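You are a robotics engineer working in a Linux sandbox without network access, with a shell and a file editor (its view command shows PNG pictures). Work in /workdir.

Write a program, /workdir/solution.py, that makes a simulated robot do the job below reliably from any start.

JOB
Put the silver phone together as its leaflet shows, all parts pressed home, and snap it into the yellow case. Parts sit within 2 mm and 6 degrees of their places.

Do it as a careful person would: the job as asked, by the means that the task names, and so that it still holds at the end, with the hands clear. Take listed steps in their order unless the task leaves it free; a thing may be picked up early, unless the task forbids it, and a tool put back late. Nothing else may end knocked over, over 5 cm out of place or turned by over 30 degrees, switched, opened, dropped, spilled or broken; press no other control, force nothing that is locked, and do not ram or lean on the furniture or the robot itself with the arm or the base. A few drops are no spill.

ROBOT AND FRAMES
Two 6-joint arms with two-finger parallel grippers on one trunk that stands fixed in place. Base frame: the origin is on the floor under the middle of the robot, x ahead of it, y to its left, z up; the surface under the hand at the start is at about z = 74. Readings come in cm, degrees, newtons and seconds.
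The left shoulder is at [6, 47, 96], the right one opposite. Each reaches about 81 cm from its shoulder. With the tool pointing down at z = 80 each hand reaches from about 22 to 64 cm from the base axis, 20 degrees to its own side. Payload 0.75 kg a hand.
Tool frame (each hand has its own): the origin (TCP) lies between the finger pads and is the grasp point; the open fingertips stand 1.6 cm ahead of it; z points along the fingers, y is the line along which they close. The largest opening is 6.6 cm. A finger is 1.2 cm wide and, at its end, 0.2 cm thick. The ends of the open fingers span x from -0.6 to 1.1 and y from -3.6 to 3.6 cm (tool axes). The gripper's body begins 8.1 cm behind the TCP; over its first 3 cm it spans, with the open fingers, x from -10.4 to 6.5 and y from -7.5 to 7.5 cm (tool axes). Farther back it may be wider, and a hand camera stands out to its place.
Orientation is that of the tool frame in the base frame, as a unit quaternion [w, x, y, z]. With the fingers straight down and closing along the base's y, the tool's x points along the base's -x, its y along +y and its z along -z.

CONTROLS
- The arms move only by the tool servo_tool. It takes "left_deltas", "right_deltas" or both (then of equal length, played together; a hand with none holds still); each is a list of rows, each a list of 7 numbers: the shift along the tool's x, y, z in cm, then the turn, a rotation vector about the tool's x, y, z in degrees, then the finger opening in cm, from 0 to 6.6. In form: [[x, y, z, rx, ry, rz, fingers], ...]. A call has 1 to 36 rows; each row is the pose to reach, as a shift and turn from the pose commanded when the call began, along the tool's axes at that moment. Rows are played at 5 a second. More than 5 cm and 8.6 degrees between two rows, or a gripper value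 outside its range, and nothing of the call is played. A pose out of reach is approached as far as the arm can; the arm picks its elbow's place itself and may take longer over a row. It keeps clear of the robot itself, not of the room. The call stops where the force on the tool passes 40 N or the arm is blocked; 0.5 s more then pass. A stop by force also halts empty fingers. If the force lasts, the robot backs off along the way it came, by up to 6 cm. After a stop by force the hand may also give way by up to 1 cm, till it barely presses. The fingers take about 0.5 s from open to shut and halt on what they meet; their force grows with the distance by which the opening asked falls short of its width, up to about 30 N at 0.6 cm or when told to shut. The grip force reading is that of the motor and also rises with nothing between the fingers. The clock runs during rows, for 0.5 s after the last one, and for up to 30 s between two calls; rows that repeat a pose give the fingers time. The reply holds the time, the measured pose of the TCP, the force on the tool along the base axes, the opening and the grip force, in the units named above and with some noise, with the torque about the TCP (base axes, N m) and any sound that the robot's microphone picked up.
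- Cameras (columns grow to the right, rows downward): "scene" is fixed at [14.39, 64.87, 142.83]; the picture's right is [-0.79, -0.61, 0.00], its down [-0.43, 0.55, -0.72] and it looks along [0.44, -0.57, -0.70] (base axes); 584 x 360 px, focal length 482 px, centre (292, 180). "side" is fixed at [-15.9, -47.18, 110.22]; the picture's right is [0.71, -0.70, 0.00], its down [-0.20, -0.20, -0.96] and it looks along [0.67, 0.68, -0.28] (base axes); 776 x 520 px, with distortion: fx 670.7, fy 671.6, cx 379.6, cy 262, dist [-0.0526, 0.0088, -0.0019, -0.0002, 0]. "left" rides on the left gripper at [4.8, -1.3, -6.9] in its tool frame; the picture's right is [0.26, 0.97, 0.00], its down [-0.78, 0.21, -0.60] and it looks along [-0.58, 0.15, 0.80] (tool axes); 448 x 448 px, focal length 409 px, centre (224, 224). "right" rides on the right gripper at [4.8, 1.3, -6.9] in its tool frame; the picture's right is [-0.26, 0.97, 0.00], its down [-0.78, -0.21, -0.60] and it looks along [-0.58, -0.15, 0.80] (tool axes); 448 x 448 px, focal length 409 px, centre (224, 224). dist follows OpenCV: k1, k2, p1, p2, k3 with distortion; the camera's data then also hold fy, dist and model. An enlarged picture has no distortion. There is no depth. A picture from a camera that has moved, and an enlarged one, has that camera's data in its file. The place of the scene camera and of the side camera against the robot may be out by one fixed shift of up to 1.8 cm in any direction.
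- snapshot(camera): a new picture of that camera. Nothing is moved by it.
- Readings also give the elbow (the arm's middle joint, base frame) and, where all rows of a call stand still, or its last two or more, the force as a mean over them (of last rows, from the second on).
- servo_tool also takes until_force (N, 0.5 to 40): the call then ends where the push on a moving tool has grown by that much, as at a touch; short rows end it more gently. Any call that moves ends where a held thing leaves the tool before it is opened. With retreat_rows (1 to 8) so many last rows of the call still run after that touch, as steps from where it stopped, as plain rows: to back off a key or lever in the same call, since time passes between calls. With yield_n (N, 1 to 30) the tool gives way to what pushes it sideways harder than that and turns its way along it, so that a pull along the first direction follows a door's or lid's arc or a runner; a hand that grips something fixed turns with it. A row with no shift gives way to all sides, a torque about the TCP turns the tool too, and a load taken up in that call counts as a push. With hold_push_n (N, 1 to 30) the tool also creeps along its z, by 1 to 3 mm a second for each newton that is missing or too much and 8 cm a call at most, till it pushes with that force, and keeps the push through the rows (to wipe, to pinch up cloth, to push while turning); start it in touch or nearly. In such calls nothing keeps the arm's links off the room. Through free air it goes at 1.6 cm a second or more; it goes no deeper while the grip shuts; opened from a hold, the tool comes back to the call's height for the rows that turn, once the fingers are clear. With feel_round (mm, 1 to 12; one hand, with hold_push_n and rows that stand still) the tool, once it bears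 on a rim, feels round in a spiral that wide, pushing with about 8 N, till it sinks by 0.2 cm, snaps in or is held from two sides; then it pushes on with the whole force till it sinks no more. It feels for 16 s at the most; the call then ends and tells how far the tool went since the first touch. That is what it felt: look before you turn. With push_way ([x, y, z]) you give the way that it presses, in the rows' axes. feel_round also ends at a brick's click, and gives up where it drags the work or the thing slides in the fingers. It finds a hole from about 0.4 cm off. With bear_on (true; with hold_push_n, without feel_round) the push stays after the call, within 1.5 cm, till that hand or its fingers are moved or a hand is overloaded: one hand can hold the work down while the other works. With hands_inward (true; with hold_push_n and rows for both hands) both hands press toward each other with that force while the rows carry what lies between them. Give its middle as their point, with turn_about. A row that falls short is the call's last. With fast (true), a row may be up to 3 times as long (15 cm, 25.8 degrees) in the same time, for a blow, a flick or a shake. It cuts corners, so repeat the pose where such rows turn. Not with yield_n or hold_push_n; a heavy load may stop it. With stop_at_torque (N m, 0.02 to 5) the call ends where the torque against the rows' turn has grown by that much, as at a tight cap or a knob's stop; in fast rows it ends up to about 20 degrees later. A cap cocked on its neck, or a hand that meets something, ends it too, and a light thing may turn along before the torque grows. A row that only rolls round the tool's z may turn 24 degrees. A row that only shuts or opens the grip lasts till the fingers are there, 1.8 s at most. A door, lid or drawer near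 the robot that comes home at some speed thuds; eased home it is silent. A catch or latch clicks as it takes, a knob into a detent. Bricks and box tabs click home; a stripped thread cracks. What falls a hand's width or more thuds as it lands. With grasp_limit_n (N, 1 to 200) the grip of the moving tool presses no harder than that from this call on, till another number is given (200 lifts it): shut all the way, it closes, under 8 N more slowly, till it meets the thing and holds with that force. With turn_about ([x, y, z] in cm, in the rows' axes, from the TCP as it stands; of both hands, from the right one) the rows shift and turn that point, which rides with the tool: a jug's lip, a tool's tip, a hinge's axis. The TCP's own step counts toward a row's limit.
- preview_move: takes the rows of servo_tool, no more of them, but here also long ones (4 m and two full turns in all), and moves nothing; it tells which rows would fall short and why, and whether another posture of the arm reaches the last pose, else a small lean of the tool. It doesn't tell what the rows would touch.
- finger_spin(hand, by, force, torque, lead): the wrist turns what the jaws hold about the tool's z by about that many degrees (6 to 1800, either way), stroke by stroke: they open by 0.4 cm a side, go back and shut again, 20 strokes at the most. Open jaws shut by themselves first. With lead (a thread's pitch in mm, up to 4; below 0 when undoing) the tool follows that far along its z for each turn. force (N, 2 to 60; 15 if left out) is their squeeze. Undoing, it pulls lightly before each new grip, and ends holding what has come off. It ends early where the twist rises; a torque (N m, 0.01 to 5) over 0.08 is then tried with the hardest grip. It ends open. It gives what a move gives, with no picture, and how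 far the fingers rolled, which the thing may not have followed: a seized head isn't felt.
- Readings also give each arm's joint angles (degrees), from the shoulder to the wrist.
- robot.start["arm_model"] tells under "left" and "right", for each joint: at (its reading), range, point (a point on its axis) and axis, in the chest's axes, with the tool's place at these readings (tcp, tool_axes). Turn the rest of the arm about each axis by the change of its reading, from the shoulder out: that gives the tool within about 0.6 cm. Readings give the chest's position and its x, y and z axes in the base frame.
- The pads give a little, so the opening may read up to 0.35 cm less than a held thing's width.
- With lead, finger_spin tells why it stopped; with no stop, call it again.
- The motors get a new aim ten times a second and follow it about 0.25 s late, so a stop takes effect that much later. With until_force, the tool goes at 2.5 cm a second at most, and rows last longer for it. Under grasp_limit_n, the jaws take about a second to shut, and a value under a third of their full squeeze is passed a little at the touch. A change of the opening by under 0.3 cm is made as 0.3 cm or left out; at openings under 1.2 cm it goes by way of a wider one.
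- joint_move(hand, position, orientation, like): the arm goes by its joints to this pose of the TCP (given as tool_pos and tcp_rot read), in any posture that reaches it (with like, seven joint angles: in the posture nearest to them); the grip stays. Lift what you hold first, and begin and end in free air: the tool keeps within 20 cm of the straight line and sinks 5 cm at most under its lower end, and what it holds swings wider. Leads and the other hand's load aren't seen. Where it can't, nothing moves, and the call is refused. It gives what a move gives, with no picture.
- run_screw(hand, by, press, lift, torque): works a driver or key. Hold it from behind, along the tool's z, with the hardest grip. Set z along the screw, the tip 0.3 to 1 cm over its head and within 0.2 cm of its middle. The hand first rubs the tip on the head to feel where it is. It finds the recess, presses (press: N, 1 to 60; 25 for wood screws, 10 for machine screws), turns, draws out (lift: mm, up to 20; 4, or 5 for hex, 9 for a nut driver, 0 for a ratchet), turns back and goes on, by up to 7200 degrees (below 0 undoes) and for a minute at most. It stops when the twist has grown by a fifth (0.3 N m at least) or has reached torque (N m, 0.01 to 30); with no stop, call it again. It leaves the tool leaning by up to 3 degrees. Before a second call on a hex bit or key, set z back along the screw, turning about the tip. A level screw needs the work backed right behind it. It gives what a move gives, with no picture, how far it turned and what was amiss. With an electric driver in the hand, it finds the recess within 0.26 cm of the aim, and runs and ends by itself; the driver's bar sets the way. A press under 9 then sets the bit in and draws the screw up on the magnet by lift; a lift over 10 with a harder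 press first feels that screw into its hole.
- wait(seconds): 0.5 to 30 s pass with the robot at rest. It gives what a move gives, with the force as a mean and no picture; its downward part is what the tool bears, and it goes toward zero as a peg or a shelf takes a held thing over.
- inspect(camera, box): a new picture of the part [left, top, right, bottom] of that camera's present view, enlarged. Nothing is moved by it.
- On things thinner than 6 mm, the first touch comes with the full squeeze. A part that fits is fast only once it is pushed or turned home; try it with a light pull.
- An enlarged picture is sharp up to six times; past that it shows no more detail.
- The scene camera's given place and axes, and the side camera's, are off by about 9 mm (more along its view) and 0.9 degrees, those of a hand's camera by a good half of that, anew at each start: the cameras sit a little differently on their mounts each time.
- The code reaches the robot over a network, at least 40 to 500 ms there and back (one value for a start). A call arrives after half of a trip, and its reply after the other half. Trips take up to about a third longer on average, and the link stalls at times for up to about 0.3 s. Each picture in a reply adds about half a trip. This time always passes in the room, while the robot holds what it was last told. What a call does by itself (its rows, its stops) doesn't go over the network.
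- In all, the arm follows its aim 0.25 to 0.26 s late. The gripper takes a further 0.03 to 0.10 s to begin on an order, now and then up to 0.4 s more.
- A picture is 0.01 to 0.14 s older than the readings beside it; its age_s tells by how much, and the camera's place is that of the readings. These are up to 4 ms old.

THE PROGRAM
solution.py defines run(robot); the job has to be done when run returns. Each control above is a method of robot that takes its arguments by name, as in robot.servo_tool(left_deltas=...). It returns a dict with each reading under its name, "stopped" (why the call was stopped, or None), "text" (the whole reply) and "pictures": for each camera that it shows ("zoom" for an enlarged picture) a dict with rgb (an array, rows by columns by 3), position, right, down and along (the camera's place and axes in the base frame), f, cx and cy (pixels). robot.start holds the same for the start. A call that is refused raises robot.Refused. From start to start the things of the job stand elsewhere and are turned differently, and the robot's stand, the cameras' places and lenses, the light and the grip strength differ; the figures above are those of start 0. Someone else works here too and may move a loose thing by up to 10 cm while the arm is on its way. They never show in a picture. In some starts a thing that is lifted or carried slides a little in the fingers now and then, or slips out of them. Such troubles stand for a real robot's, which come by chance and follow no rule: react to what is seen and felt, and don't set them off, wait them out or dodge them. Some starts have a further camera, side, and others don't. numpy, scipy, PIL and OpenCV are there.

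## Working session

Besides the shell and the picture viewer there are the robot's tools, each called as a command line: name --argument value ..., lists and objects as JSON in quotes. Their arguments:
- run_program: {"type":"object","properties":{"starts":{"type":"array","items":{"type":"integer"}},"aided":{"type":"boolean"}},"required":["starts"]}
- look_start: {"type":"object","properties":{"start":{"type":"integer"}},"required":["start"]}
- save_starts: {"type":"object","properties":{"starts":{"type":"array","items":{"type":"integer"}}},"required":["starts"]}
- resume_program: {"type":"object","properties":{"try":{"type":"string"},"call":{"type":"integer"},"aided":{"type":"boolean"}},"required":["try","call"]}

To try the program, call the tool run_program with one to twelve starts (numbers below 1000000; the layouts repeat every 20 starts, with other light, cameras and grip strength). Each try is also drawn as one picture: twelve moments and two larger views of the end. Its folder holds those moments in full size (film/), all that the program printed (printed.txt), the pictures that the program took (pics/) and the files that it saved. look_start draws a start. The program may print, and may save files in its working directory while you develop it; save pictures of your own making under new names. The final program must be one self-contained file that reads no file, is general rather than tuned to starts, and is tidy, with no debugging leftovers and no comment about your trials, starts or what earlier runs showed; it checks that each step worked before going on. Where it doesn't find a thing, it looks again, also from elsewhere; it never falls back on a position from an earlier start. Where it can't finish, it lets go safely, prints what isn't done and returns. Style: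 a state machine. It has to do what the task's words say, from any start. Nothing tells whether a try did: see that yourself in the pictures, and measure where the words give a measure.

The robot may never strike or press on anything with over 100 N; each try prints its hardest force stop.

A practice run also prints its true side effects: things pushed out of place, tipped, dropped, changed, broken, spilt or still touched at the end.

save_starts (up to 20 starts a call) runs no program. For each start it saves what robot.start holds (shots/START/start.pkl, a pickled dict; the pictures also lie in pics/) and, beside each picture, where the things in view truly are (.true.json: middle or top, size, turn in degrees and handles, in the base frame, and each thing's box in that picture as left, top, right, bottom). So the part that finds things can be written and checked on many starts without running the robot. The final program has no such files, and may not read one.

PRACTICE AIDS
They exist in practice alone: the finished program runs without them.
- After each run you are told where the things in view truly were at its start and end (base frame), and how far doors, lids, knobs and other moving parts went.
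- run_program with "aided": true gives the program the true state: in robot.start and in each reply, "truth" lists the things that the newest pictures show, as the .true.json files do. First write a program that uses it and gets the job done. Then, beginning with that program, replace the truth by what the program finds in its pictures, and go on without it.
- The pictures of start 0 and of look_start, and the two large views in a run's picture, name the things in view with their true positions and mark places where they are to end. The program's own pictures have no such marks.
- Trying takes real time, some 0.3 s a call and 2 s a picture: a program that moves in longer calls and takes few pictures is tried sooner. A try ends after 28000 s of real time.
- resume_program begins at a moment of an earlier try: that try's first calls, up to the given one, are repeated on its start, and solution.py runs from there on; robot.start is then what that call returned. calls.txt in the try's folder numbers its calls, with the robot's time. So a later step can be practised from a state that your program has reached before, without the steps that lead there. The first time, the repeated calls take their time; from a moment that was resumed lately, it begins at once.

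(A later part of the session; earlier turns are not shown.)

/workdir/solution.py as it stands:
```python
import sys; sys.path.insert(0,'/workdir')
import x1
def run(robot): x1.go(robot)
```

```bash
cd /workdir && cat src/f_map.py src/g_find.py src/h_bench.py
```

```text
# ---------------------------------------------------------------- where things lie, and how the arms err

ARM_DOUBT = np.array([1.5, 1, 1, 3, 3, 3, 0.1, 0.1, 0.1, 0.5, 0.5, 0.7, 0.5, 0.5, 0.2])
PLAY = np.array([0.07, 0.07, 0.07, 0.15, 0.15, 0.15])       # what a calibrated hand may still be out by
SIZE_DOUBT = 0.0006     # by how much a thing may look too large, in radians


class Map:
    """A Kalman filter over the errors of both arms and the poses of the things."""

    def __init__(self, arms, things):
        self.arms, self.things = arms, things
        self.slot = {arm: np.arange(15) + 15 * k for k, arm in enumerate(arms)}
        self.slot.update({thing: np.arange(6) + 15 * len(arms) + 6 * k for k, thing in enumerate(things)})
        self.doubt = np.diag(np.r_[np.tile(ARM_DOUBT, len(arms)), np.ones(6 * len(things))] ** 2)

    def place(self, thing, T, spread):
        i = self.slot[thing]
        self.doubt[i], self.doubt[:, i] = 0, 0
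        self.doubt[i, i] = np.square(spread)
        thing.T = T

    def loosen(self, item, spread):
        i = self.slot[item]
        self.doubt[i, i] += np.square(spread)

    def predict(self, arm, q, thing):
        """The thing in the camera's axes, its change with the filter's state, and the covariance of the hand's play."""
        hand = arm.hand_at(q)
        T = inv(hand @ arm.mount) @ thing.T
        H = np.zeros((6, len(self.doubt)))
        H[:, self.slot[thing]] = np.eye(6)
        H[:, self.slot[arm]] = np.transpose([between(T, inv(arm.hand_at(q, arm.errors + step) @ arm.mount) @ thing.T)
                                             for step in 0.01 * np.eye(15)]) / 0.01
        G = H[:, self.slot[arm][6:12]]
        return T, H, G @ np.diag(PLAY ** 2) @ G.T

    def spread(self, arm, q, thing):
        T, H, play = self.predict(arm, q, thing)
        return np.sqrt(np.diag(H @ self.doubt @ H.T + play))

    def learn(self, arm, q, thing, found):
        """Takes in a fit of the thing in a picture from these joint angles."""
        info, pull = found.info / 6, found.pull / 6
        total = np.zeros(len(self.doubt))
        for _ in range(3):
            T, H, play = self.predict(arm, q, thing)
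            ray = np.r_[inv(T)[:3, 3], 0, 0, 0]
            play += np.outer(ray, ray) * (SIZE_DOUBT * norm(ray) / thing.size.max()) ** 2
            gain = self.doubt @ H.T @ np.linalg.inv(np.eye(6) + info @ (H @ self.doubt @ H.T + play))
            step = gain @ (info @ (between(T, found.T) + H @ total) + pull) - total
            total += step
            for item in self.arms:
                item.errors = item.errors + step[self.slot[item]]
            for item in self.things:
                if item.T is not None:
                    item.T = nudge(item.T, step[self.slot[item]])
        self.doubt -= gain @ info @ H @ self.doubt
        self.doubt = (self.doubt + self.doubt.T) / 2


# ---------------------------------------------------------------- finding things in a hand's pictures

ADRIFT = np.array([1.5, 1.5, 0.8, 8, 8, 6])     # how little is known of a thing that may lie on others
FLAT = np.array([1.5, 1.5, 0.03, 0.1, 0.1, 6])  # and of one that lies flat on something known


def camera_of(picture):
    return picture.arm.hand_at(picture.q) @ picture.arm.mount


def middle_of(picture):
    """The spot of the table in the middle of the picture."""
    C = camera_of(picture)
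    return C[:3, 3] + C[:3, 2] * (TABLE - C[2, 3]) / C[2, 2]


def refine(picture, shape, guess, spread, reach):
    """Fits the shape from this guess, whose edges may be 'reach' cm out."""
    finest = max(0.02, 1.5 * guess[2, 3] / picture.f)
    steps = max(3, math.ceil(math.log(max(reach, finest) / finest) / math.log(1.7)) + 1)
    return fit([picture], shape, guess, spread, np.geomspace(max(reach, finest), finest, steps))


def hunt(picture, thing, plane, half, swing, lifts, spread, count=3, coarse=1.0, shape=None):
    """Fits of the thing, the best first, within 'half' cm and 'swing' degrees of a pose on or near a plane (base frame)."""
    shape, plane = shape or thing.shape, inv(camera_of(picture)) @ plane
    cell = coarse * max(0.04 + 0.012 * thing.size.max() * min(1, half / 3), 1.6 * norm(plane[:3, 3]) / picture.f)
    step = math.degrees(3.5 * cell / norm(thing.size[:2]))
    swing = min(swing, thing.turns / 2)
    yaws = np.linspace(-swing, swing, 2 * math.ceil(swing / step) + 1)
    seeds = [seed for lift in lifts for seed in search(picture, shape, plane @ pose((0, 0, lift)), half, yaws, cell, count)]
    seeds.sort(key=lambda seed: -seed[0])
    fits = [refine(picture, shape, T, spread, 2.5 * cell) for _, T in seeds[:count + len(lifts) // 2] if T[2, 3] > 3]
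    return sorted(fits, key=lambda found: -found.merit)


def right_way_round(picture, thing, found, spread):
    """The best of the ways in which the thing's outline could lie there."""
    square = thing.size[0] < 1.4 * thing.size[1] and thing.size[1] < 1.4 * thing.size[0]
    turns = [turn for turn in range(0, thing.turns, 90 if square else 180) if turn]
    twins = [refine(picture, thing.shape, found.T @ flat(0, 0, 0, turn), spread, 0.12) for turn in turns]
    return max([found] + twins, key=lambda twin: twin.merit)


# ---------------------------------------------------------------- the bench: what lies where

class Lost(Trouble):
    def __init__(self, thing):
        super().__init__("the " + thing.name + " isn't where it was")
        thing.lost = True


class Bench:
    """Keeps track of the things, and takes the hands over them."""

    def __init__(self, robot):
        self.arms = [Arm(robot, side) for side in ("left", "right")]
        self.case = make_case()
        self.frame = make_frame(self.case)
        self.parts = make_parts(self.frame)
        self.battery = self.parts[-2]
        self.loose = [self.case, self.frame, *self.parts]       # things that aren't yet fast in another
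        self.boards, self.pad, self.risers = [make_board(), make_board()], make_riser(self.battery.size), []
        self.map = Map(self.arms, [*self.boards, self.pad, *self.loose])
        self.area = None        # the outline of the table's part that the job takes up

    def lying(self, *apart):
        """The things whose places on the table are known."""
        carried = [arm.load for arm in self.arms]
        return [thing for thing in [*self.boards, self.pad, *self.risers, *self.loose]
                if not thing.lost and thing not in apart and thing not in carried]

    def lying_on(self, thing, *apart):
        """The loose things that lie on this one."""
        upper = []
        for other in self.lying(thing, *apart):
            area, common = cv2.intersectConvexConvex(thing.footprint(), other.footprint())
            if other in self.loose and area > 0.02:
                spot = common.reshape(-1, 2).mean(0)
                a, b = [T[2, 3] - T[:2, 2] @ (spot - T[:2, 3]) / T[2, 2] for T in (thing.T, other.T)]
                upper += [other] * bool(b > a)
        return upper

    # Moves over the things.

    def ceiling(self):
        tops = [carry(thing.T, thing.corners())[:, 2].max() for thing in self.lying()]
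        return max([TABLE + 2.0, *tops]) + 1.6

    def rise(self, arm):
        hang = 0 if arm.load is None else arm.hand[2, 3] - carry(arm.hand @ arm.held, arm.load.corners())[:, 2].min()
        short = self.ceiling() + max(hang, 0) - arm.hand[2, 3]
        if short > 0.6:
            arm.glide(raised(arm.hand, short), stride=2)

    def park(self, arm):
        if not arm.parked:
            self.rise(arm)
            arm.glide(arm.berth)
            arm.parked = True

    def travel(self, arm, hand, grip=None):
        """Takes a hand over everything to this pose, with the other hand out of its way."""
        for other in self.arms:
            if other is not arm:
                self.park(other)
        arm.parked = False
        if norm(arm.hand[:2, 3] - hand[:2, 3]) > 1 or norm(between(arm.hand, hand)[3:]) > 10:
            self.rise(arm)
        arm.glide(hand, grip, 4 if arm.load is None else 3)

    def hover(self, arm, hand, height, grip=None):
        self.travel(arm, raised(hand, max(height, self.ceiling() + 0.3 - hand[2, 3])), grip)

    def peer(self, point, distance, swing=0.0, arm=None):
        """A picture of this spot, taken with the hand that is best placed for it."""
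        for arm in [arm] if arm else sorted(self.arms, key=lambda a: norm(a.shoulder - point) + 30 * (a.load is not None)):
            hand = arm.viewpoint(point, distance, swing * np.sign(arm.shoulder[1]))
            if hand is not None:
                self.travel(arm, hand, OPEN if arm.load is None else None)
                return arm.look()
        return None

    # Sightings.

    def shaded(self, picture, things=()):
        """The picture without these things, and without what the hand holds."""
        picture, arm = copy.copy(picture), picture.arm
        picture.clear = picture.clear.copy()
        for thing in things:
            picture.cover(carry(inv(camera_of(picture)) @ thing.T, thing.corners(0.08)), 2)
        if arm.load is not None:
            picture.cover(carry(inv(arm.mount) @ arm.held, arm.load.corners(0.03)), 2)
        return picture

    def note(self, picture, thing, found):
        """Takes a sighting into the map, and gives the pose that it shows."""
        T = camera_of(picture) @ found.T
        level = TABLE + min((0, BOARD_TOP, RISER_TOP), key=lambda z: abs(TABLE + z - T[2, 3]))
        if thing in (self.frame, self.case):
            level = TABLE
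        lies_flat = abs(T[2, 3] - level) < 0.3 and tilt_of(T) < (1.2 + 6 / thing.size.max())
        moved = thing.lost or not (lies_flat and thing.level) or abs(thing.T[2, 3] - level) > 0.2 or np.any(
            np.abs(between(thing.T, T)[[0, 1, 5]]) > 3 * self.map.spread(picture.arm, picture.q, thing)[[0, 1, 5]] + (0, 0, 1))
        if not moved:
            self.map.loosen(thing, (0.1, 0.1, 0, 0, 0, 0.5))
        elif lies_flat:
            self.map.place(thing, flat(T[0, 3], T[1, 3], level, yaw_of(T)), FLAT)
        else:
            self.map.place(thing, T, ADRIFT)
        self.map.learn(picture.arm, picture.q, thing, found)
        thing.lost, thing.level = False, lies_flat
        return camera_of(picture) @ found.T

    def measure(self, arm, thing, half, picture=None, under=None):
        """The pose of a thing close under the hand, which should be within 'half' cm of where it was.

        A part that has just been laid in its seat there is named as 'under'."""
        picture = self.shaded(picture or arm.look(carry(thing.T, thing.corners(half))), self.lying_on(thing, under))
        shape = under and Shape(thing.outlines_beside(under), thing.spacing, thing.blocks)
        tilt = 0.4 if thing.level else 4
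        fits = hunt(picture, thing, thing.T, half, 3 + 2 * half, (-0.25, 0, 0.25), (0.3, 0.3, 0.2, tilt, tilt, 3), 2, shape=shape)
        if not fits or fits[0].score < 0.6 or fits[0].seen < 0.1:
            raise Lost(thing)
        return self.note(picture, thing, fits[0])

    def pick_out(self, picture, thing, plane, half):
        """Looks for the thing in a picture that was just taken, and makes sure of it in enlarged ones."""
        sightings, picture = [], self.shaded(picture)
        for rough in hunt(picture, thing, plane, half, 180, (0,), ADRIFT * (1, 1, 0.6, 1, 1, 1), 4):
            T = camera_of(picture) @ rough.T
            taken = any(norm(T[:2, 3] - other.T[:2, 3]) < 0.8 and abs(other.size.max() - thing.size.max()) < 2
                        for other in self.lying(thing) if other in self.loose)
            if rough.merit < 0.25 or taken or not TABLE - 1.5 < T[2, 3] < TABLE + 3:
                continue
            zoom = self.shaded(picture.arm.look(carry(T, thing.corners(0.7))))
            fits = [refine(zoom, thing.shape, inv(camera_of(zoom)) @ T, ADRIFT, 0.3)]
            fits += hunt(zoom, thing, flat(*T[:3, 3], yaw_of(T)), 0.8, 180 if thing.size.max() < 3 else 6, (-0.5, 0.5), ADRIFT, 2)
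            found = right_way_round(zoom, thing, max(fits, key=lambda f: f.merit), ADRIFT)
            T = camera_of(zoom) @ found.T
            if TABLE - 0.7 < T[2, 3] < TABLE + 2.5 and tilt_of(T) < 35:
                sightings.append((found.merit, zoom, found))
                if found.merit > 0.82:
                    break
        merit, zoom, found = max(sightings, key=lambda s: s[0], default=(0, None, None))
        if merit < 0.62:
            return False
        self.note(zoom, thing, found)
        return True

    def seek(self, thing):
        """Looks for a thing round where it was last seen, and then all over the bench."""
        distance, pitch = (26, 13) if thing.size.max() < 5.5 else (33, 16)
        low, high = self.area.min(0) - 3, self.area.max(0) + 3
        last = (low + high) / 2 if thing.T is None else thing.T[:2, 3]
        lines = [np.linspace(a + pitch / 2, b - pitch / 2, math.ceil((b - a) / pitch)) for a, b in zip(low, high)]
        spots = sorted(itertools.product(*lines), key=lambda spot: norm(spot - last))
        for swing, spot in [(0, last), (-50, last), *[(swing, spot) for swing in (0, -50) for spot in spots]]:
            picture = self.peer(np.array([*spot, TABLE + 0.6]), distance, swing)
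            if picture and self.pick_out(picture, thing, pose((*spot, TABLE + 0.6)), distance / 2):
                return
        raise Trouble("the " + thing.name + " is nowhere to be seen")

    # The first look round.

    def survey(self):
        for arm in self.arms:
            self.rise(arm)
            arm.swing(arm.berth)
            arm.parked = True
        pictures = [self.peer(np.array([x, math.copysign(y, arm.shoulder[1]), TABLE]), 40, arm=arm)
                    for arm in self.arms for x, y in ((33, 6), (50, 6), (50, 28), (33, 28))]
        pictures = [picture for picture in pictures if picture]
        self.find_boards(pictures)
        for thing in (self.frame, self.case, self.battery):
            self.find_roughly(pictures, thing)
        small = [part for part in self.parts if part is not self.battery]
        for swing, board in itertools.product((-55, 35), sorted(self.boards, key=lambda b: b.T[1, 3])):
            picture = self.peer(board.T[:3, 3], 29, swing)
            found = refine(picture, board.shape, inv(camera_of(picture)) @ board.T, ADRIFT, 0.8)
            if found.score > 0.8:
                self.map.learn(picture.arm, picture.q, board, found)
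            self.find_on_board(picture, board, small)
        for thing in (self.battery, self.case, self.frame):
            self.area = cv2.convexHull(np.vstack([other.footprint() for other in self.lying()])).reshape(-1, 2)
            self.seek(thing)
        self.area = cv2.convexHull(np.vstack([other.footprint() for other in self.lying()])).reshape(-1, 2)

    def find_boards(self, pictures):
        """Finds the two boards. They lie flat, so each sight of them tells how the arm errs."""
        sightings = [(found, picture) for picture in pictures
                     for found in hunt(picture, self.boards[0], pose(middle_of(picture)), 20, 45, (-2, 0, 2), (2, 2, 2.5, 5, 5, 5), 3, 2.2)
                     if found.score > 0.84 and found.seen > 0.45]
        used = set()
        for found, picture in sorted(sightings, key=lambda s: -s[0].merit):
            T = camera_of(picture) @ found.T
            board = next((b for b in self.boards if b.lost or norm(b.T[:2, 3] - T[:2, 3]) < 8), None)
            if board is None or (board, picture) in used:
                continue
            used.add((board, picture))
            if board.lost:
                self.map.place(board, flat(T[0, 3], T[1, 3], TABLE, yaw_of(T)), (4, 4, 0.02, 0.05, 0.05, 10))
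                board.lost = False
            turn = flat(0, 0, 0, 90 * round((yaw_of(board.T) - yaw_of(T)) / 90))
            self.map.learn(picture.arm, picture.q, board, refine(picture, board.shape, found.T @ turn, (1, 1, 1, 3, 3, 3), 0.15))
        if any(board.lost for board in self.boards):
            raise Trouble("the parts boards weren't found")

    def find_roughly(self, pictures, thing):
        """Notes where the thing seems to be, for a closer look."""
        middle, best = np.mean([board.T[:2, 3] for board in self.boards], axis=0), 0.4
        for picture in sorted(pictures, key=lambda p: norm(middle_of(p)[:2] - middle)):
            for found in hunt(picture, thing, pose(middle_of(picture)), 22, 180, (0.2,), ADRIFT, 2):
                T = camera_of(picture) @ found.T
                if found.merit > best and np.all(np.abs(T[:2, 3] - middle) < (25, 36)):
                    best, thing.T = found.merit, T
            if best > 0.88:
                break

    def find_on_board(self, picture, board, parts):
        """Picks out those of the parts that lie on this board, and the risers there."""
        for part in sorted(parts, key=lambda p: -p.size.max()):
            if part.lost and self.pick_out(picture, part, raised(board.T, RISER_TOP), 8.5) and part.T[2, 3] > TABLE + 1:
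                riser = make_riser(part.size)
                riser.T, riser.lost = flat(*part.T[:2, 3], TABLE + BOARD_TOP, yaw_of(part.T)), False
                self.risers.append(riser)
        if self.pad.lost:
            fits = hunt(picture, self.pad, raised(board.T, BOARD_TOP), 6.5, 90, (0,), FLAT, 1)
            if fits and fits[0].merit > 0.55:
                self.note(picture, self.pad, fits[0])
```

```bash
cd /workdir && cat src/i_plan.py src/j_job.py
```

```text
# ---------------------------------------------------------------- which hand takes a thing, how, and where to

REACH = 58.0        # the wrist's greatest planned distance from the shoulder
STEADY = 54.0       # and the distance up to which the arm is steady enough for fine work
SPARE = 12          # degrees that a plan leaves to the joints
BODY = np.array([(x, y, -9.7) for x in (-10.8, 6.6) for y in (-7.5, 7.5)])      # corners of the gripper's body
FINGER = np.array([(x, y, -h) for h in (0, 0.12, 0.25, 0.4, 0.6, 0.85, 1.2, 1.7, 2.4)
                   for x in np.linspace(-TIP_HALF + FAR_EDGE[0] * h, TIP_HALF + OUTER_EDGE[0] * h, 9 if h == 0 else 5)
                   for y in (0, TIP_THICK + OUTER_EDGE[1] * h)])
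LET_GO = 0.35       # by how much the jaws open to let a thing go


@dataclass
class Plan:
    thing: Thing
    arm: Arm
    grasp: Grasp
    cost: float
    site: np.ndarray = None     # where the thing is to be put down, unless that is its seat

    @property
    def goal(self):
        return self.thing.base.T @ self.thing.seat if self.site is None else self.site


class Planner:
    def __init__(self, bench):
        self.bench = bench
        self.shunned = []       # poses in which a hand has failed to take a thing

    def room(self, hand, opening, thing):
        """How far the fingers are from the table and from everything on it but this thing."""
        finger = FINGER + (0, opening / 2, 0)
        points = carry(hand, np.r_[finger, finger * (1, -1, 1)])
        room = points[:, 2].min() - TABLE
        for other in self.bench.lying(thing):
            if norm(other.T[:2, 3] - hand[:2, 3]) < norm(other.size) / 2 + opening / 2 + 3:
                inside, solids = carry(inv(other.T), points)[:, None], np.array(other.solids)
                room = min(room, np.maximum(solids[:, 0] - inside, inside - solids[:, 1]).max(2).min())
        return room

    def release_height(self, thing, hand, width, least):
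        """The least height over this pose at which the fingers can open without touching anything."""
        return next((lift for lift in least + np.arange(0, 1.5, 0.03)
                     if self.room(raised(hand, lift), width + LET_GO - 0.05, thing) > 0.03), least + 1.5)

    def strain(self, arm, hand):
        """What speaks against this pose: a stretched arm, or a gripper that hangs low or sticks out of the job's area."""
        body, area = carry(hand, BODY), self.bench.area
        if arm.stretch(hand) > REACH or body[:, 2].min() < TABLE + 4:
            return math.inf
        beyond = max(0, *(body[:, :2].max(0) - area.max(0)), area[:, 1].min() - body[:, 1].min())
        return 0.1 * beyond + 0.05 * max(0, arm.stretch(hand) - STEADY + 2) ** 2

    @staticmethod
    def reaches(arm, hand):
        return all(arm.angles_for(raised(hand, z), SPARE) is not None for z in (0, 4))

    def transfer(self, thing, lean, site=None, reach=REACH):
        """The best way to take the thing to this site, or to its seat, leaning and reaching there no more than that."""
        best = Plan(thing, None, None, math.inf, site)
        goal = best.goal
        options = [(grasp.cost + self.strain(arm, thing.T @ grasp.hand) + self.strain(arm, goal @ grasp.hand), arm, grasp)
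                   for arm in self.bench.arms for grasp in thing.grasps
                   if abs(grasp.lean) <= lean and arm.stretch(goal @ grasp.hand) <= reach]
        for cost, arm, grasp in sorted(options, key=lambda option: option[0]):
            if cost >= best.cost:
                break
            take, put = thing.T @ grasp.hand, goal @ grasp.hand
            tight = min(self.room(take, opening, thing) for opening in (grasp.width, grasp.opening))
            if tight < -0.1:
                continue
            cost += 25 * max(0, 0.01 - tight) + 3 * max(0, 0.05 - self.room(raised(take, 0.15), grasp.opening + 0.5, thing))
            cost += 2 * sum(norm(between(take, old) * (1, 1, 3, 0.1, 0.1, 0.1)) < 0.7 for old in self.shunned)
            if cost < best.cost and self.reaches(arm, take) and self.reaches(arm, put):
                if site is None:
                    cost += 5 * (self.release_height(thing, put, grasp.width, thing.drop) - thing.drop)
                best = min(best, Plan(thing, arm, grasp, cost, site), key=lambda plan: plan.cost)
        return best if best.arm else None

    def sites(self, thing):
        """Free places where the thing could be put down."""
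        bench, yaws = self.bench, yaw_of(thing.T) + np.arange(0, 360, 20)
        others = [other.footprint(1.3) for other in bench.lying(thing, *bench.risers)]
        for spot in itertools.product(*[np.arange(a, b, 1.2) for a, b in zip(bench.area.min(0), bench.area.max(0))]):
            if cv2.pointPolygonTest(bench.area, tuple(map(float, spot)), True) > 1.5 and all(
                    cv2.pointPolygonTest(other, tuple(map(float, spot)), True) < -thing.size[:2].min() / 2 for other in others):
                for yaw in yaws:
                    site = flat(*spot, TABLE, yaw)
                    if not any(cv2.intersectConvexConvex(thing.footprint(0, site), other)[0] for other in others):
                        yield site

    def shift(self, thing, drawback, sequel=lambda site: 0):
        """A plan that takes the thing to the free place with the least drawback, and with the cheapest sequel."""
        takers = self.takers(thing, 35)
        ranked = [(drawback(site) + 0.02 * norm(site[:2, 3] - thing.T[:2, 3]) + 0.004 * abs(yaw_of(site @ inv(thing.T))), site)
                  for site in self.sites(thing) if self.span(takers, site) < REACH + 4]
        ranked = sorted([entry for entry in ranked if entry[0] < math.inf], key=lambda entry: entry[0])
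        plans = []
        for cost, site in ranked[:12] + ranked[12:200:8] + ranked[200::40]:
            plan = self.transfer(thing, 35, site)
            cost += plan.cost + sequel(site) if plan else math.inf
            if cost < math.inf:
                plans.append((cost, plan))
                if len(plans) == 8:
                    break
        return min(plans, key=lambda entry: entry[0])[1] if plans else None

    def takers(self, thing, lean):
        """The arms that can reach the thing."""
        return [arm for arm in self.bench.arms
                if any(abs(grasp.lean) <= lean and self.strain(arm, thing.T @ grasp.hand) < math.inf for grasp in thing.grasps)]

    @staticmethod
    def span(arms, T):
        """How far the nearest of these arms has to stretch to work upright at this place."""
        return min((norm(T[:3, 3] + (0, 0, 21.6) - arm.shoulder) for arm in arms), default=math.inf)

    def awkward(self, arms, T):
        return float(np.interp(self.span(arms, T), (STEADY - 4, STEADY - 1, STEADY, REACH + 8), (0, 0.3, 2, 5)))

    def set_aside(self, thing):
        frame = self.bench.frame.T
        arms = [arm for arm in self.bench.arms if self.span([arm], frame) < REACH] or self.bench.arms
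        return self.shift(thing, lambda site: self.awkward(arms, site) - 0.1 * min(15, norm(site[:2, 3] - frame[:2, 3])))

    def bring_seat(self, thing, later):
        """A plan that brings the seat to an arm that can take the thing, and if it can the seats of later steps too."""
        def sequel(site):
            plan = self.transfer(thing, 35, site @ thing.seat, STEADY)
            return plan.cost if plan else math.inf

        arms = self.takers(thing, 35)
        others = [(self.takers(part, 24), part.seat) for part in later if part.base is thing.base and not part.lost]
        return arms and self.shift(thing.base, lambda site: 2 * self.awkward(arms, site @ thing.seat) + sum(
            self.awkward(takers, site @ seat) for takers, seat in others) / 3, sequel)

    def bring_thing(self, thing):
        """A plan that takes the thing to where an arm that works at its seat can reach it."""
        seat = thing.base.T @ thing.seat
        nearest = min(self.bench.arms, key=lambda arm: self.span([arm], seat))
        return self.shift(thing, lambda site: self.awkward([nearest], site))

    def poke(self, T, arm):
        """The hand, and its pose, that best presses at this place."""
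        options = []
        for other, turn, lean in itertools.product(self.bench.arms, (0, 90, 180, 270), (0, 12, -12, 24, -24, 35, -35)):
            tilt = pose((0, 0, TIP_HALF * abs(math.sin(math.radians(lean)))), rot([0, lean, 0]))
            hand = flat(*T[:3, 3], yaw_of(T) + turn) @ tilt @ DOWN
            effort = 0.004 * norm(between(other.hand, hand)[3:]) + 0.5 * (other is not arm)
            options.append((self.strain(other, hand) + 0.1 * abs(lean) + effort, other, hand))
        for cost, other, hand in sorted(options, key=lambda option: option[0]):
            if cost < math.inf and self.reaches(other, hand):
                return other, hand
        raise Trouble("no hand can press there")


# ---------------------------------------------------------------- the job, as a state machine

ASIDE = [(3, 6), (0, 6), (3, -6), (-3, 6), (0, -6), (-3, -6)]    # shifts of a hand whose load would hide the seat from its camera
SETBACKS = 10       # that are borne in one step
PUSHES = (14, 22, 29, 33)   # newtons with which a part is pressed, one after the other until it snaps in


class Job:
    """Each state is a method that does its share of the work and gives the next state."""

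    def __init__(self, robot):
        self.robot, self.bench = robot, Bench(robot)
        self.planner = Planner(self.bench)
        self.steps = [*self.bench.parts, self.bench.frame]      # the things that have yet to go into their seats
        self.plan, self.origin = None, None
        self.arm = self.bench.arms[0]
        self.setbacks, self.seat_brought, self.pressed, self.snapped = 0, False, False, False

    def run(self, state=None):
        state = state or self.survey
        while state:
            try:
                state = state()
            except (Trouble, self.robot.Refused) as trouble:
                print("Setback:", trouble)
                self.setbacks += 1
                state = self.back_off if self.setbacks < SETBACKS else self.give_up if state != self.give_up else None

    def survey(self):
        self.bench.survey()
        return self.choose

    def choose(self):
        """Decides what is moved next: the thing whose turn it is, or one that is in its way or out of reach."""
        if not self.steps:
            return self.finish
        bench, planner, thing = self.bench, self.planner, self.steps[0]
        for item in (thing.base, thing):
            if item.lost:
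                bench.seek(item)
        in_the_way = bench.lying_on(thing.base, thing) + bench.lying_on(thing)
        if in_the_way:
            self.plan = planner.set_aside(in_the_way[0])
        else:
            self.plan = (planner.transfer(thing, 35 if self.seat_brought else 12, reach=STEADY + self.seat_brought)
                         or not self.seat_brought and planner.bring_seat(thing, self.steps[1:])
                         or planner.transfer(thing, 35) or planner.bring_thing(thing))
        if self.plan is None:
            thing.lost = thing.base.lost = True
            raise Trouble("there is no way to move the " + thing.name)
        self.arm = self.plan.arm
        return self.grasp

    def grasp(self):
        bench, arm, thing, grasp = self.bench, self.arm, self.plan.thing, self.plan.grasp
        planned, play = thing.T, (grasp.opening - grasp.width) / 2
        bench.hover(arm, planned @ grasp.hand, 3, max(grasp.opening, 4.5))
        T = bench.measure(arm, thing, 2)
        if norm(between(planned, T) * (1, 1, 2, 0.15, 0.15, 0.1)) > 1.2:
            self.setbacks += 0.5
            return self.choose
        over = lambda height: T @ pose((0, 0, height)) @ grasp.hand
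        arm.glide(over(thing.size[2] + 0.7), grasp.opening, 1.2)
        T = bench.measure(arm, thing, 0.6)
        arm.ease(over(thing.size[2] + 0.7), play / 2, 0.6, turn=2)
        arm.glide(over(0.05), stride=0.5)
        for _ in range(3):
            arm.ease(over(0), 0.12, 0.05, turn=2, tries=12)
            T = bench.measure(arm, thing, 0.4)
            miss = carry(inv(T), arm.hand[:3, 3]) - grasp.hand[:3, 3]
            if norm(miss[:2]) < 0.2 and -0.1 < miss[2] < 0.065:
                break
        else:
            self.planner.shunned.append(over(0))
            raise Trouble("the fingers can't get beside the " + thing.name)
        self.origin = T
        arm.load, arm.held = thing, pose((0, between(over(0), arm.hand)[1], 0)) @ inv(arm.hand) @ T
        arm.jaws(grasp.width + 0.4)
        arm.jaws(0, grasp_limit_n=thing.squeeze)
        if not self.holding():
            self.planner.shunned.append(over(0))
            raise Trouble("the fingers missed the " + thing.name)
        arm.glide(over(1.5), stride=0.8)
        bench.rise(arm)
        self.look_at_load(0.25)
        return self.lower

    def holding(self):
        return self.arm.load is not None and -0.45 < self.arm.opening - self.plan.grasp.width < 0.45 and self.arm.opening > 0.05

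    def look_at_load(self, half, picture=None):
        """Measures how the thing sits between the fingers, for it may have slid."""
        arm, thing = self.arm, self.arm.load
        if not self.holding():
            raise Trouble("the " + thing.name + " has slipped out")
        picture = picture or arm.look(carry(arm.hand @ arm.held, thing.corners(0.5)))
        spread = (half, half, half / 2, 3, 3, 3)
        found = refine(picture, thing.shape, inv(arm.mount) @ arm.held, spread, half)
        if found.score < 0.8:
            plane = camera_of(picture) @ inv(arm.mount) @ arm.held
            found = max([found, *hunt(picture, thing, plane, 1.2, 4, (-0.3, 0, 0.2), (0.3, 0.3, 0.3, 9, 9, 3))], key=lambda f: f.merit)
        if found.score < 0.55:
            raise Trouble("the " + thing.name + " can't be made out between the fingers")
        arm.held = arm.mount @ found.T

    def lower(self):
        """Brings the thing just over its seat or site, and lets it go there."""
        bench, arm, plan, thing = self.bench, self.arm, self.plan, self.plan.thing
        seating, wide = plan.site is None, thing.size.max() > 10
        if seating and thing.base.lost:
            bench.seek(thing.base)
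        goal = plan.goal
        over = lambda height: raised(goal, height) @ inv(arm.held)
        if seating and wide:
            views = [flat(*carry(over(0), (x, y * np.sign(arm.mount[1, 3]), 0))[:2], over(0)[2, 3], 0) @ pose(turn=over(0)[:3, :3]) for x, y in ASIDE]
            bench.hover(arm, next((view for view in views if self.planner.reaches(arm, view)), views[0]), 3)
            goal = bench.measure(arm, thing.base, 2, arm.look()) @ thing.seat
            goal = bench.measure(arm, thing.base, 0.4) @ thing.seat
        bench.hover(arm, over(0), 3)
        if seating and not wide:
            goal = bench.measure(arm, thing.base, 2, arm.look()) @ thing.seat
        self.look_at_load(0.15)
        height = self.planner.release_height(thing, over(0), plan.grasp.width, thing.drop if seating else 0.0) + 0.06
        arm.glide(over(height + 1.0), stride=1.2)
        arm.glide(over(height + 0.1), stride=0.5)
        across, turn = (0.055, np.clip(2.5 / thing.size.max(), 0.25, 1.2)) if seating else (0.5, 5)
        for _ in range(4):
            if seating:
                picture = arm.look(carry(goal, thing.corners(1.5)))
                self.look_at_load(0.1, picture)
                if not wide:
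                    goal = bench.measure(arm, thing.base, 0.4, picture) @ thing.seat
            if arm.ease(over(height), across, 0.08, arm.held[:3, 3], turn) < (0.13 if seating else 1):
                break
        else:
            raise Trouble("the " + thing.name + " won't come to rest over its seat")
        self.let_go(goal)
        self.pressed = self.snapped = False
        if seating:
            return self.check
        bench.rise(arm)
        arm.jaws(OPEN)
        self.seat_brought = thing is self.steps[0].base
        bench.measure(arm, thing, 1.5)
        return self.choose

    def let_go(self, T):
        arm, thing = self.arm, self.arm.load
        arm.jaws(max(arm.opening + LET_GO, 1.2))
        arm.load = None
        self.bench.map.place(thing, T, ADRIFT)
        thing.level = False
        arm.glide(raised(arm.hand, 1.5), stride=0.8)

    def check(self):
        """Looks how the thing lies in its seat."""
        bench, thing = self.bench, self.steps[0]
        self.arm, hand = self.planner.poke(thing.T @ pose((0, 0, thing.size[2])), self.arm)
        bench.hover(self.arm, hand, 2.5, OPEN)
        picture = self.arm.look(carry(thing.T, thing.corners(2)))
        T = bench.measure(self.arm, thing, 1, picture)
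        base = bench.measure(self.arm, thing.base, 1, picture, thing)
        off = between(base @ thing.seat, T)
        centred = norm(off[:2]) < 0.17 and abs(off[5]) < 4 and norm(off[3:5]) < 6
        if centred and self.pressed and off[2] < (0.13 if self.snapped else 0.05):
            return self.next_step
        if centred and not self.pressed:
            return self.press
        raise Trouble("the " + thing.name + " isn't in its seat")

    def press(self):
        thing = self.steps[0]
        arm, hand = self.planner.poke(thing.T @ pose((0, 0, thing.size[2])), self.arm)
        self.bench.hover(arm, hand, 2.5, 0)
        arm.glide(raised(hand, 1.2), stride=1.2)
        arm.glide(raised(hand, 0.3), stride=0.5)
        arm.ease(raised(hand, 0.2), 0.1, 0.25, turn=5)
        self.arm, self.pressed = arm, True
        self.snapped = any(arm.bear_down(hand, force) for force in PUSHES)
        arm.glide(raised(hand, 2), stride=1)
        return self.check

    def next_step(self):
        thing = self.steps.pop(0)
        thing.base.take_in(thing)
        self.bench.loose.remove(thing)
        self.setbacks, self.seat_brought, self.planner.shunned = 0, False, []
        print("Pressed home:", thing.name)
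        return self.choose

    def back_off(self):
        """After a setback: gets the hand clear, and goes on with what it still holds or starts the move anew."""
        arm, thing = self.arm, self.arm.load
        if self.bench.area is None:
            return self.survey
        if thing is not None and self.holding():
            self.bench.rise(arm)
            if self.setbacks % 3 == 0:
                self.plan = replace(self.plan, site=self.origin)
            return self.lower
        if thing is not None:
            thing.T, thing.lost, arm.load = arm.hand @ arm.held, True, None
            arm.jaws(arm.opening + 0.6)
        self.bench.rise(arm)
        return self.choose

    def give_up(self):
        print("Not done:", ", ".join(thing.name for thing in self.steps))
        if self.arm.load is not None:
            self.bench.hover(self.arm, self.origin @ inv(self.arm.held), 3)
            self.arm.glide(raised(self.origin, 0.2) @ inv(self.arm.held), stride=1)
            self.let_go(self.origin)
        return self.finish

    def finish(self):
        for arm in self.bench.arms:
            self.bench.park(arm)
        if not self.steps:
            print("The phone is put together and sits in its case.")


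def run(robot):
    Job(robot).run()
```

```bash
cd /workdir && cat tr.py rs.sh t8.py dev.py; ls runs | tail -20
```

```text
from dev import *
import dev,os,traceback
CFG=json.load(open('/workdir/cfg.json')) if os.path.exists('/workdir/cfg.json') else {}
LOG=[]; IMS=[]; LAB=[]
def log(*a):
    s=' '.join(str(x) for x in a); open('log.txt','a').write(s+'\n')
class Counted:
    def __init__(s,robot,n=0):
        s.robot,s.n,s.start,s.Refused=robot,n,robot.start,robot.Refused; s.truth={t['name']:t for t in robot.start.get('truth',[])}; s.clock=robot.start['clock']; s.pics=0; s.when={}
    def __getattr__(s,k):
        f=getattr(s.robot,k)
        def g(**kw):
            s.n+=1
            try: r=f(**kw)
            except s.Refused as e: log('  [%d] refused'%s.n,e); raise
            s.clock=r.get('clock',s.clock); s.pics+=k in('snapshot','inspect'); s.last=r
            for t in r.get('truth',[]): s.truth[t['name']]=t; s.when[t['name']]=s.n
            if r.get('stopped'): log('  [%d] stopped:'%s.n,r['stopped'])
            for l in r.get('text','').split('\n'):
                if l.startswith('heard'): log('  [%d]'%s.n,l)
            return r
        return g
NAMES={'frame':'silver phone frame','case':'yellow phone case','logic':'green logic board','shield':'steel shield lid','earpiece':'earpiece speaker','camera':'camera module','charger':'blue charging board','motor':'vibration motor','speaker':'square loudspeaker','battery':'slim red battery','screen':'black touch screen'}
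J=[None]
def true(thing):
    r=J[0].robot; t=r.truth.get(NAMES.get(thing.key)) or next((v for k,v in r.truth.items() if thing.key in k),None)
    return t
def tstr(thing):
    t=true(thing)
    return '' if not t else f"true {t['centre'][:2]} z{t['foot_top_z']} yaw {t['yaw']} tilt {t.get('tilt')}"
def pstr(T): return f"({T[0,3]:.2f},{T[1,3]:.2f},{T[2,3]:.2f}) yaw {yaw_of(T):.1f} tilt {tilt_of(T):.1f}"
def show(im,label): IMS.append(im); LAB.append(f'{J[0].robot.n} {label}')
_note=Bench.note
def note(self,picture,thing,found,*a,**k):
    old=thing.T; T=_note(self,picture,thing,found,*a,**k)
    log(f'  [{J[0].robot.n}] see {thing.key} s{found.score:.2f} v{found.seen:.2f}',pstr(T),'' if old is None else f'moved {between(old,T)}',tstr(thing))
    if len(found.found)==len(thing.shape.top): show(draw(picture,thing.shape,found.T,found.found,False,400),thing.key)
    else: show(draw(picture,thing.shape,found.T,None,False,400),thing.key)
    return T
Bench.note=note
_hunt=dev.hunt; LAST=[None]
def hunt(picture,thing,*a,**k):
    f=_hunt(picture,thing,*a,**k); LAST[0]=(picture,k.get('shape') or thing.shape,f); return f
dev.hunt=hunt
_measure=Bench.measure
def measure(self,arm,thing,*a,**k):
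    try: return _measure(self,arm,thing,*a,**k)
    except Lost:
        p,sh,f=LAST[0]; log('  measure failed',thing.key,[(round(x.score,2),round(x.seen,2)) for x in f],tstr(thing))
        show(draw(p,sh,f[0].T,f[0].found,False,400) if f else p.rgb.astype(np.uint8),'LOST '+thing.key); raise
Bench.measure=measure
_refine=dev.refine; RF=[]
def refine(picture,shape,*a,**k):
    f=_refine(picture,shape,*a,**k); RF.append((picture,shape,f)); del RF[:-12]; return f
dev.refine=refine
_lal=Job.look_at_load
def look_at_load(self,*a,**k):
    old=self.arm.held; RF.clear()
    try: return _lal(self,*a,**k)
    finally:
        if RF:
            p,sh,f=max(RF,key=lambda r:r[2].merit); show(draw(p,sh,f.T,f.found,False,400),'held')
            log(f'  [{self.robot.n}] held s{f.score:.2f} v{f.seen:.2f} moved',between(old,self.arm.held),'opening',self.arm.opening,pstr(self.arm.hand@self.arm.held),tstr(self.arm.load))
Job.look_at_load=look_at_load
_ease=Arm.ease
def ease(self,hand,across,upward,point=(0,0,0),*a,**k):
    n=self.robot.n; m=lambda:np.r_[carry(hand,point)-carry(self.hand,point),between(self.hand,hand)[5]]; m0=m()
    r=_ease(self,hand,across,upward,point,*a,**k); log(f'  [{self.robot.n}] ease {self.robot.n-n} calls',m0,'->',m(),r); return r
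Arm.ease=ease
_bear=Arm.bear_down
def bear_down(self,hand,force,*a,**k):
    r=_bear(self,hand,force,*a,**k); log(f'  [{self.robot.n}] bear {force}',repr(r),self.hand[:3,3]-hand[:3,3]); return r
Arm.bear_down=bear_down
_play=Arm.play; REC=[]
def play(self,aims,grip=None,**o):
    q0,t0,A=self.q,self.clock,self.solve(self.aim,self.q); aims=list(aims); Q=[]
    for T in aims: Q.append(self.solve(T,Q[-1] if Q else A))
    try: return _play(self,aims,grip,**o)
    finally:
        l=self.robot.last
        REC.append(dict(n=self.robot.n,side=self.side,t0=t0,t=self.clock,q0=q0,q=self.q,aim0=A,aims=np.array(Q),raw=np.array(l[self.side+'_joint angles'])[JOINTS],force=self.force,torque=np.array(l[self.side+'_torque']),load=self.load and self.load.key,who=sys._getframe(1).f_code.co_name,J=self.chain(self.q)[1],tool=self.tool))
Arm.play=play
def attach(job,r):
    job.robot=r
    for a in job.bench.arms: a.robot=r
def flush(name):
    if IMS:
        sheet(IMS,name+'.jpg',min(4,len(IMS)),400,LAB); IMS.clear(); LAB.clear()
class Stop(Exception): pass
def traced(name):
    f=getattr(Job,name)
    def g(self):
        r=self.robot; attach(self,None)
        pickle.dump((self,name,r.truth),open(f'ck_{r.n}.pkl','wb')) if r.n!=getattr(r,'saved',-1) else None
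        r.saved=r.n; attach(self,r)
        key=self.steps[0].key if self.steps else '-'
        if CFG.get('until')==f'{name} {key}' or CFG.get('until')==key or r.clock>CFG.get('clock',1e9) or self.setbacks>=CFG.get('setbacks',99): raise Stop
        log(f'[{r.n}] t={r.clock:.0f} {name.upper()} {key}'); t=time.process_time(); n=r.n
        try: return f(self)
        except (Trouble,r.Refused) as e: log('  TROUBLE',e); print(f'[{r.n}] {name} {key}:',end=' '); raise
        finally:
            flush(f's{n:04d}_{name}_{key}')
            if name=='choose' and self.plan:
                p=self.plan; log(f'  plan {p.thing.key} {p.arm.side} turn {yaw_of(p.grasp.hand@DOWN):.0f} at {p.grasp.hand[:3,3]} lean {p.grasp.lean} cost {p.cost:.2f}','seat' if p.site is None else 'site '+pstr(p.site),f'cpu {time.process_time()-t:.1f}')
    g.__name__=name; g.plain=f; setattr(Job,name,g)
for _n in CFG.get('states','survey choose grasp lower check press next_step back_off give_up finish').split():
    if hasattr(Job,_n): traced(_n)
def go(robot):
    if CFG.get('run'):
        job,name,truth=pickle.load(open(f"/workdir/runs/{CFG['run']}/ck_{CFG['call']}.pkl",'rb')); r=Counted(robot,CFG['call']); r.truth={**truth,**r.truth}; attach(job,r)
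        state=getattr(job,CFG.get('state') or name)
        if os.path.exists('/workdir/patch.py'): exec(open('/workdir/patch.py').read(),{**globals(),'job':job})
    else: r=Counted(robot); job=Job(r); state=None
    J[0]=job
    try: job.run(state)
    except Stop: print('stopped by cfg')
    except Exception: traceback.print_exc(); flush('crash')
    pickle.dump(REC,open('rec.pkl','wb'))
    print('calls',r.n,'pics',r.pics,'clock',round(r.clock))
#!/bin/bash
# usage: rs.sh key=value ...   (run=, call=, until=, state=, setbacks=, clock=)
python3 - "$@" <<'P'
import sys,json
d={}
for a in sys.argv[1:]:
    k,v=a.split('=',1); d[k]=int(v) if v.isdigit() else v
json.dump(d,open('/workdir/cfg.json','w')); print(d)
P
cat > /workdir/solution.py <<'P'
import sys; sys.path.insert(0,'/workdir')
import tr
def run(robot): tr.go(robot)
P
# offline planning check on true layouts
from tr import *
def world(n):
    class R: start=pickle.load(open(f'/workdir/shots/{n}/start.pkl','rb')); Refused=KeyError
    job=Job(R); b=job.bench; TR=truth_of(n); by={t['name']:t for t in TR}
    for t in b.loose:
        if NAMES[t.key] in by: t.T=truthT(by[NAMES[t.key]]); t.lost=False; t.level=True
        else: print(n,'no truth',t.key)
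    for bd,t in zip(b.boards,[t for t in TR if t['name']=='square parts board']): bd.T=flat(*t['centre'][:2],TABLE,t['yaw']); bd.lost=False
    for t in b.parts:
        if not t.lost and t.T[2,3]>75.2: r=make_riser(t.size); r.T=flat(*t.T[:2,3],TABLE+BOARD_TOP,yaw_of(t.T)); r.lost=False; b.risers.append(r)
    b.area=cv2.convexHull(np.vstack([o.footprint() for o in b.lying()])).reshape(-1,2); return job
if __name__=='__main__':
  for n in map(int,sys.argv[1:]):
    job=world(n); b=job.bench; out=[]; t0=time.time()
    for _ in range(25):
        if not job.steps: break
        if job.steps[0].lost: job.steps.pop(0); continue
        try: Job.choose.plain(job)
        except Trouble as e: out.append('FAIL '+str(e)); break
        p=job.plan; st=f"{p.arm.stretch(p.thing.T@p.grasp.hand):.0f}>{p.arm.stretch(p.goal@p.grasp.hand):.0f}"
        out.append(f"{p.thing.key[:4]}:{p.arm.side[0]}{abs(p.grasp.lean) or ''} {st}"+('' if p.site is None else f'@({p.site[0,3]:.0f},{p.site[1,3]:.0f},{yaw_of(p.site):.0f})'))
        p.thing.T=p.goal
        if p.site is None: t=job.steps.pop(0); t.base.take_in(t); b.loose.remove(t); job.seat_brought=False
        else: job.seat_brought=p.thing is job.steps[0].base
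    print(n,' | '.join(out),f'{time.time()-t0:.0f}s')
import glob,pickle,sys
for _f in sorted(glob.glob('/workdir/src/[a-w]_*.py')): exec(compile(open(_f).read(),_f,'exec'))
from vu import sheet
def draw(pic,shape,T,found=None,crop=True,size=None,r=1):
    im=pic.rgb.astype(np.uint8).copy()
    im[pic.clear==0]=im[pic.clear==0]//2+np.array([0,0,60],np.uint8)
    P,vis=shape.seen_from(inv(T)[:3,3]); px=pic.project(carry(T,P))
    x0=y0=0; k=1
    if crop:
        lo=np.maximum(px.min(0)-25,0).astype(int); hi=np.minimum(px.max(0)+25,im.shape[1::-1]).astype(int)
        if (hi-lo).min()>10: im=im[lo[1]:hi[1],lo[0]:hi[0]]; px=px-lo
    if size:
        k=size/max(im.shape[:2]); im=cv2.resize(im,None,fx=k,fy=k,interpolation=cv2.INTER_CUBIC if k>1 else cv2.INTER_AREA); px=(px+.5)*k-.5
    im=np.ascontiguousarray(im)
    for j in np.flatnonzero(vis):
        c=(255,0,255) if found is None else (0,255,255) if np.isnan(found[j]) else (0,255,0) if found[j]>.5 else (255,0,0)
        cv2.circle(im,tuple(np.round(px[j].clip(-9999,9999)*16).astype(int).tolist()),int(r*16),c,-1,cv2.LINE_AA,4)
    return im
def truthT(t): return flat(t['centre'][0],t['centre'][1],t['foot_top_z'][0],t['yaw'])
def ortho(pic,T,z,half,cell,grid=1.0):
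    v,c=from_above(pic,T@pose((0,0,z)),half,cell); v=np.ascontiguousarray(v[::-1].astype(np.uint8)); n=len(v)
    for k in range(-int(half/grid),int(half/grid)+1):
        p=int(round(n//2+k*grid/cell))
        for j in range(-int(half/grid),int(half/grid)+1):
            q=int(round(n//2+j*grid/cell)); cv2.drawMarker(v,(p,q),(255,0,0) if k and j else (0,255,0),cv2.MARKER_CROSS,5,1)
    return v
def Q(q): return Rotation.from_quat([q[1],q[2],q[3],q[0]]).as_matrix()
import json,time
np.set_printoptions(precision=2,suppress=True,linewidth=200)
def loadpic(fn):
    d=json.load(open(fn[:-4]+'.json')); d['rgb']=cv2.imread(fn)[:,:,::-1]; return d
def truth_of(n):
    out={}
    for f in glob.glob(f'/workdir/shots/{n%20}/pics/*.true.json'):
        d=json.load(open(f))
        for t in (d if isinstance(d,list) else d['things']):
            if 'yaw' in t: out[t['name'],round(t['centre'][1]/20) if 'square parts' in t['name'] else 0]=t
    return list(out.values())
def offline(n,run='022'):
    class R: start=pickle.load(open(f'/workdir/shots/{n}/start.pkl','rb'))
    A={s:Arm(R,s) for s in ('left','right')}
    P=[A[f.split('_')[-1][:-4]].adopt(Picture(loadpic(f))) for f in sorted(glob.glob(f'/workdir/runs/{run}_start{n}/pics/*.png')) if f.split('_')[-1][:-4] in A]
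    return R,A,P
022_start7
022_start8
023_start12
023_start5
024_start12
024_start5
024_start9
025_start5
026_start3
026_start5
026_start9
027_start3
027_start5
027_start9
028_start3
028_start9
029_start12
029_start9
030_start12
030_start3
```

```bash
cd /workdir && ./rs.sh setbacks=3 clock=1500
```

```text
{'setbacks': 3, 'clock': 1500}
```

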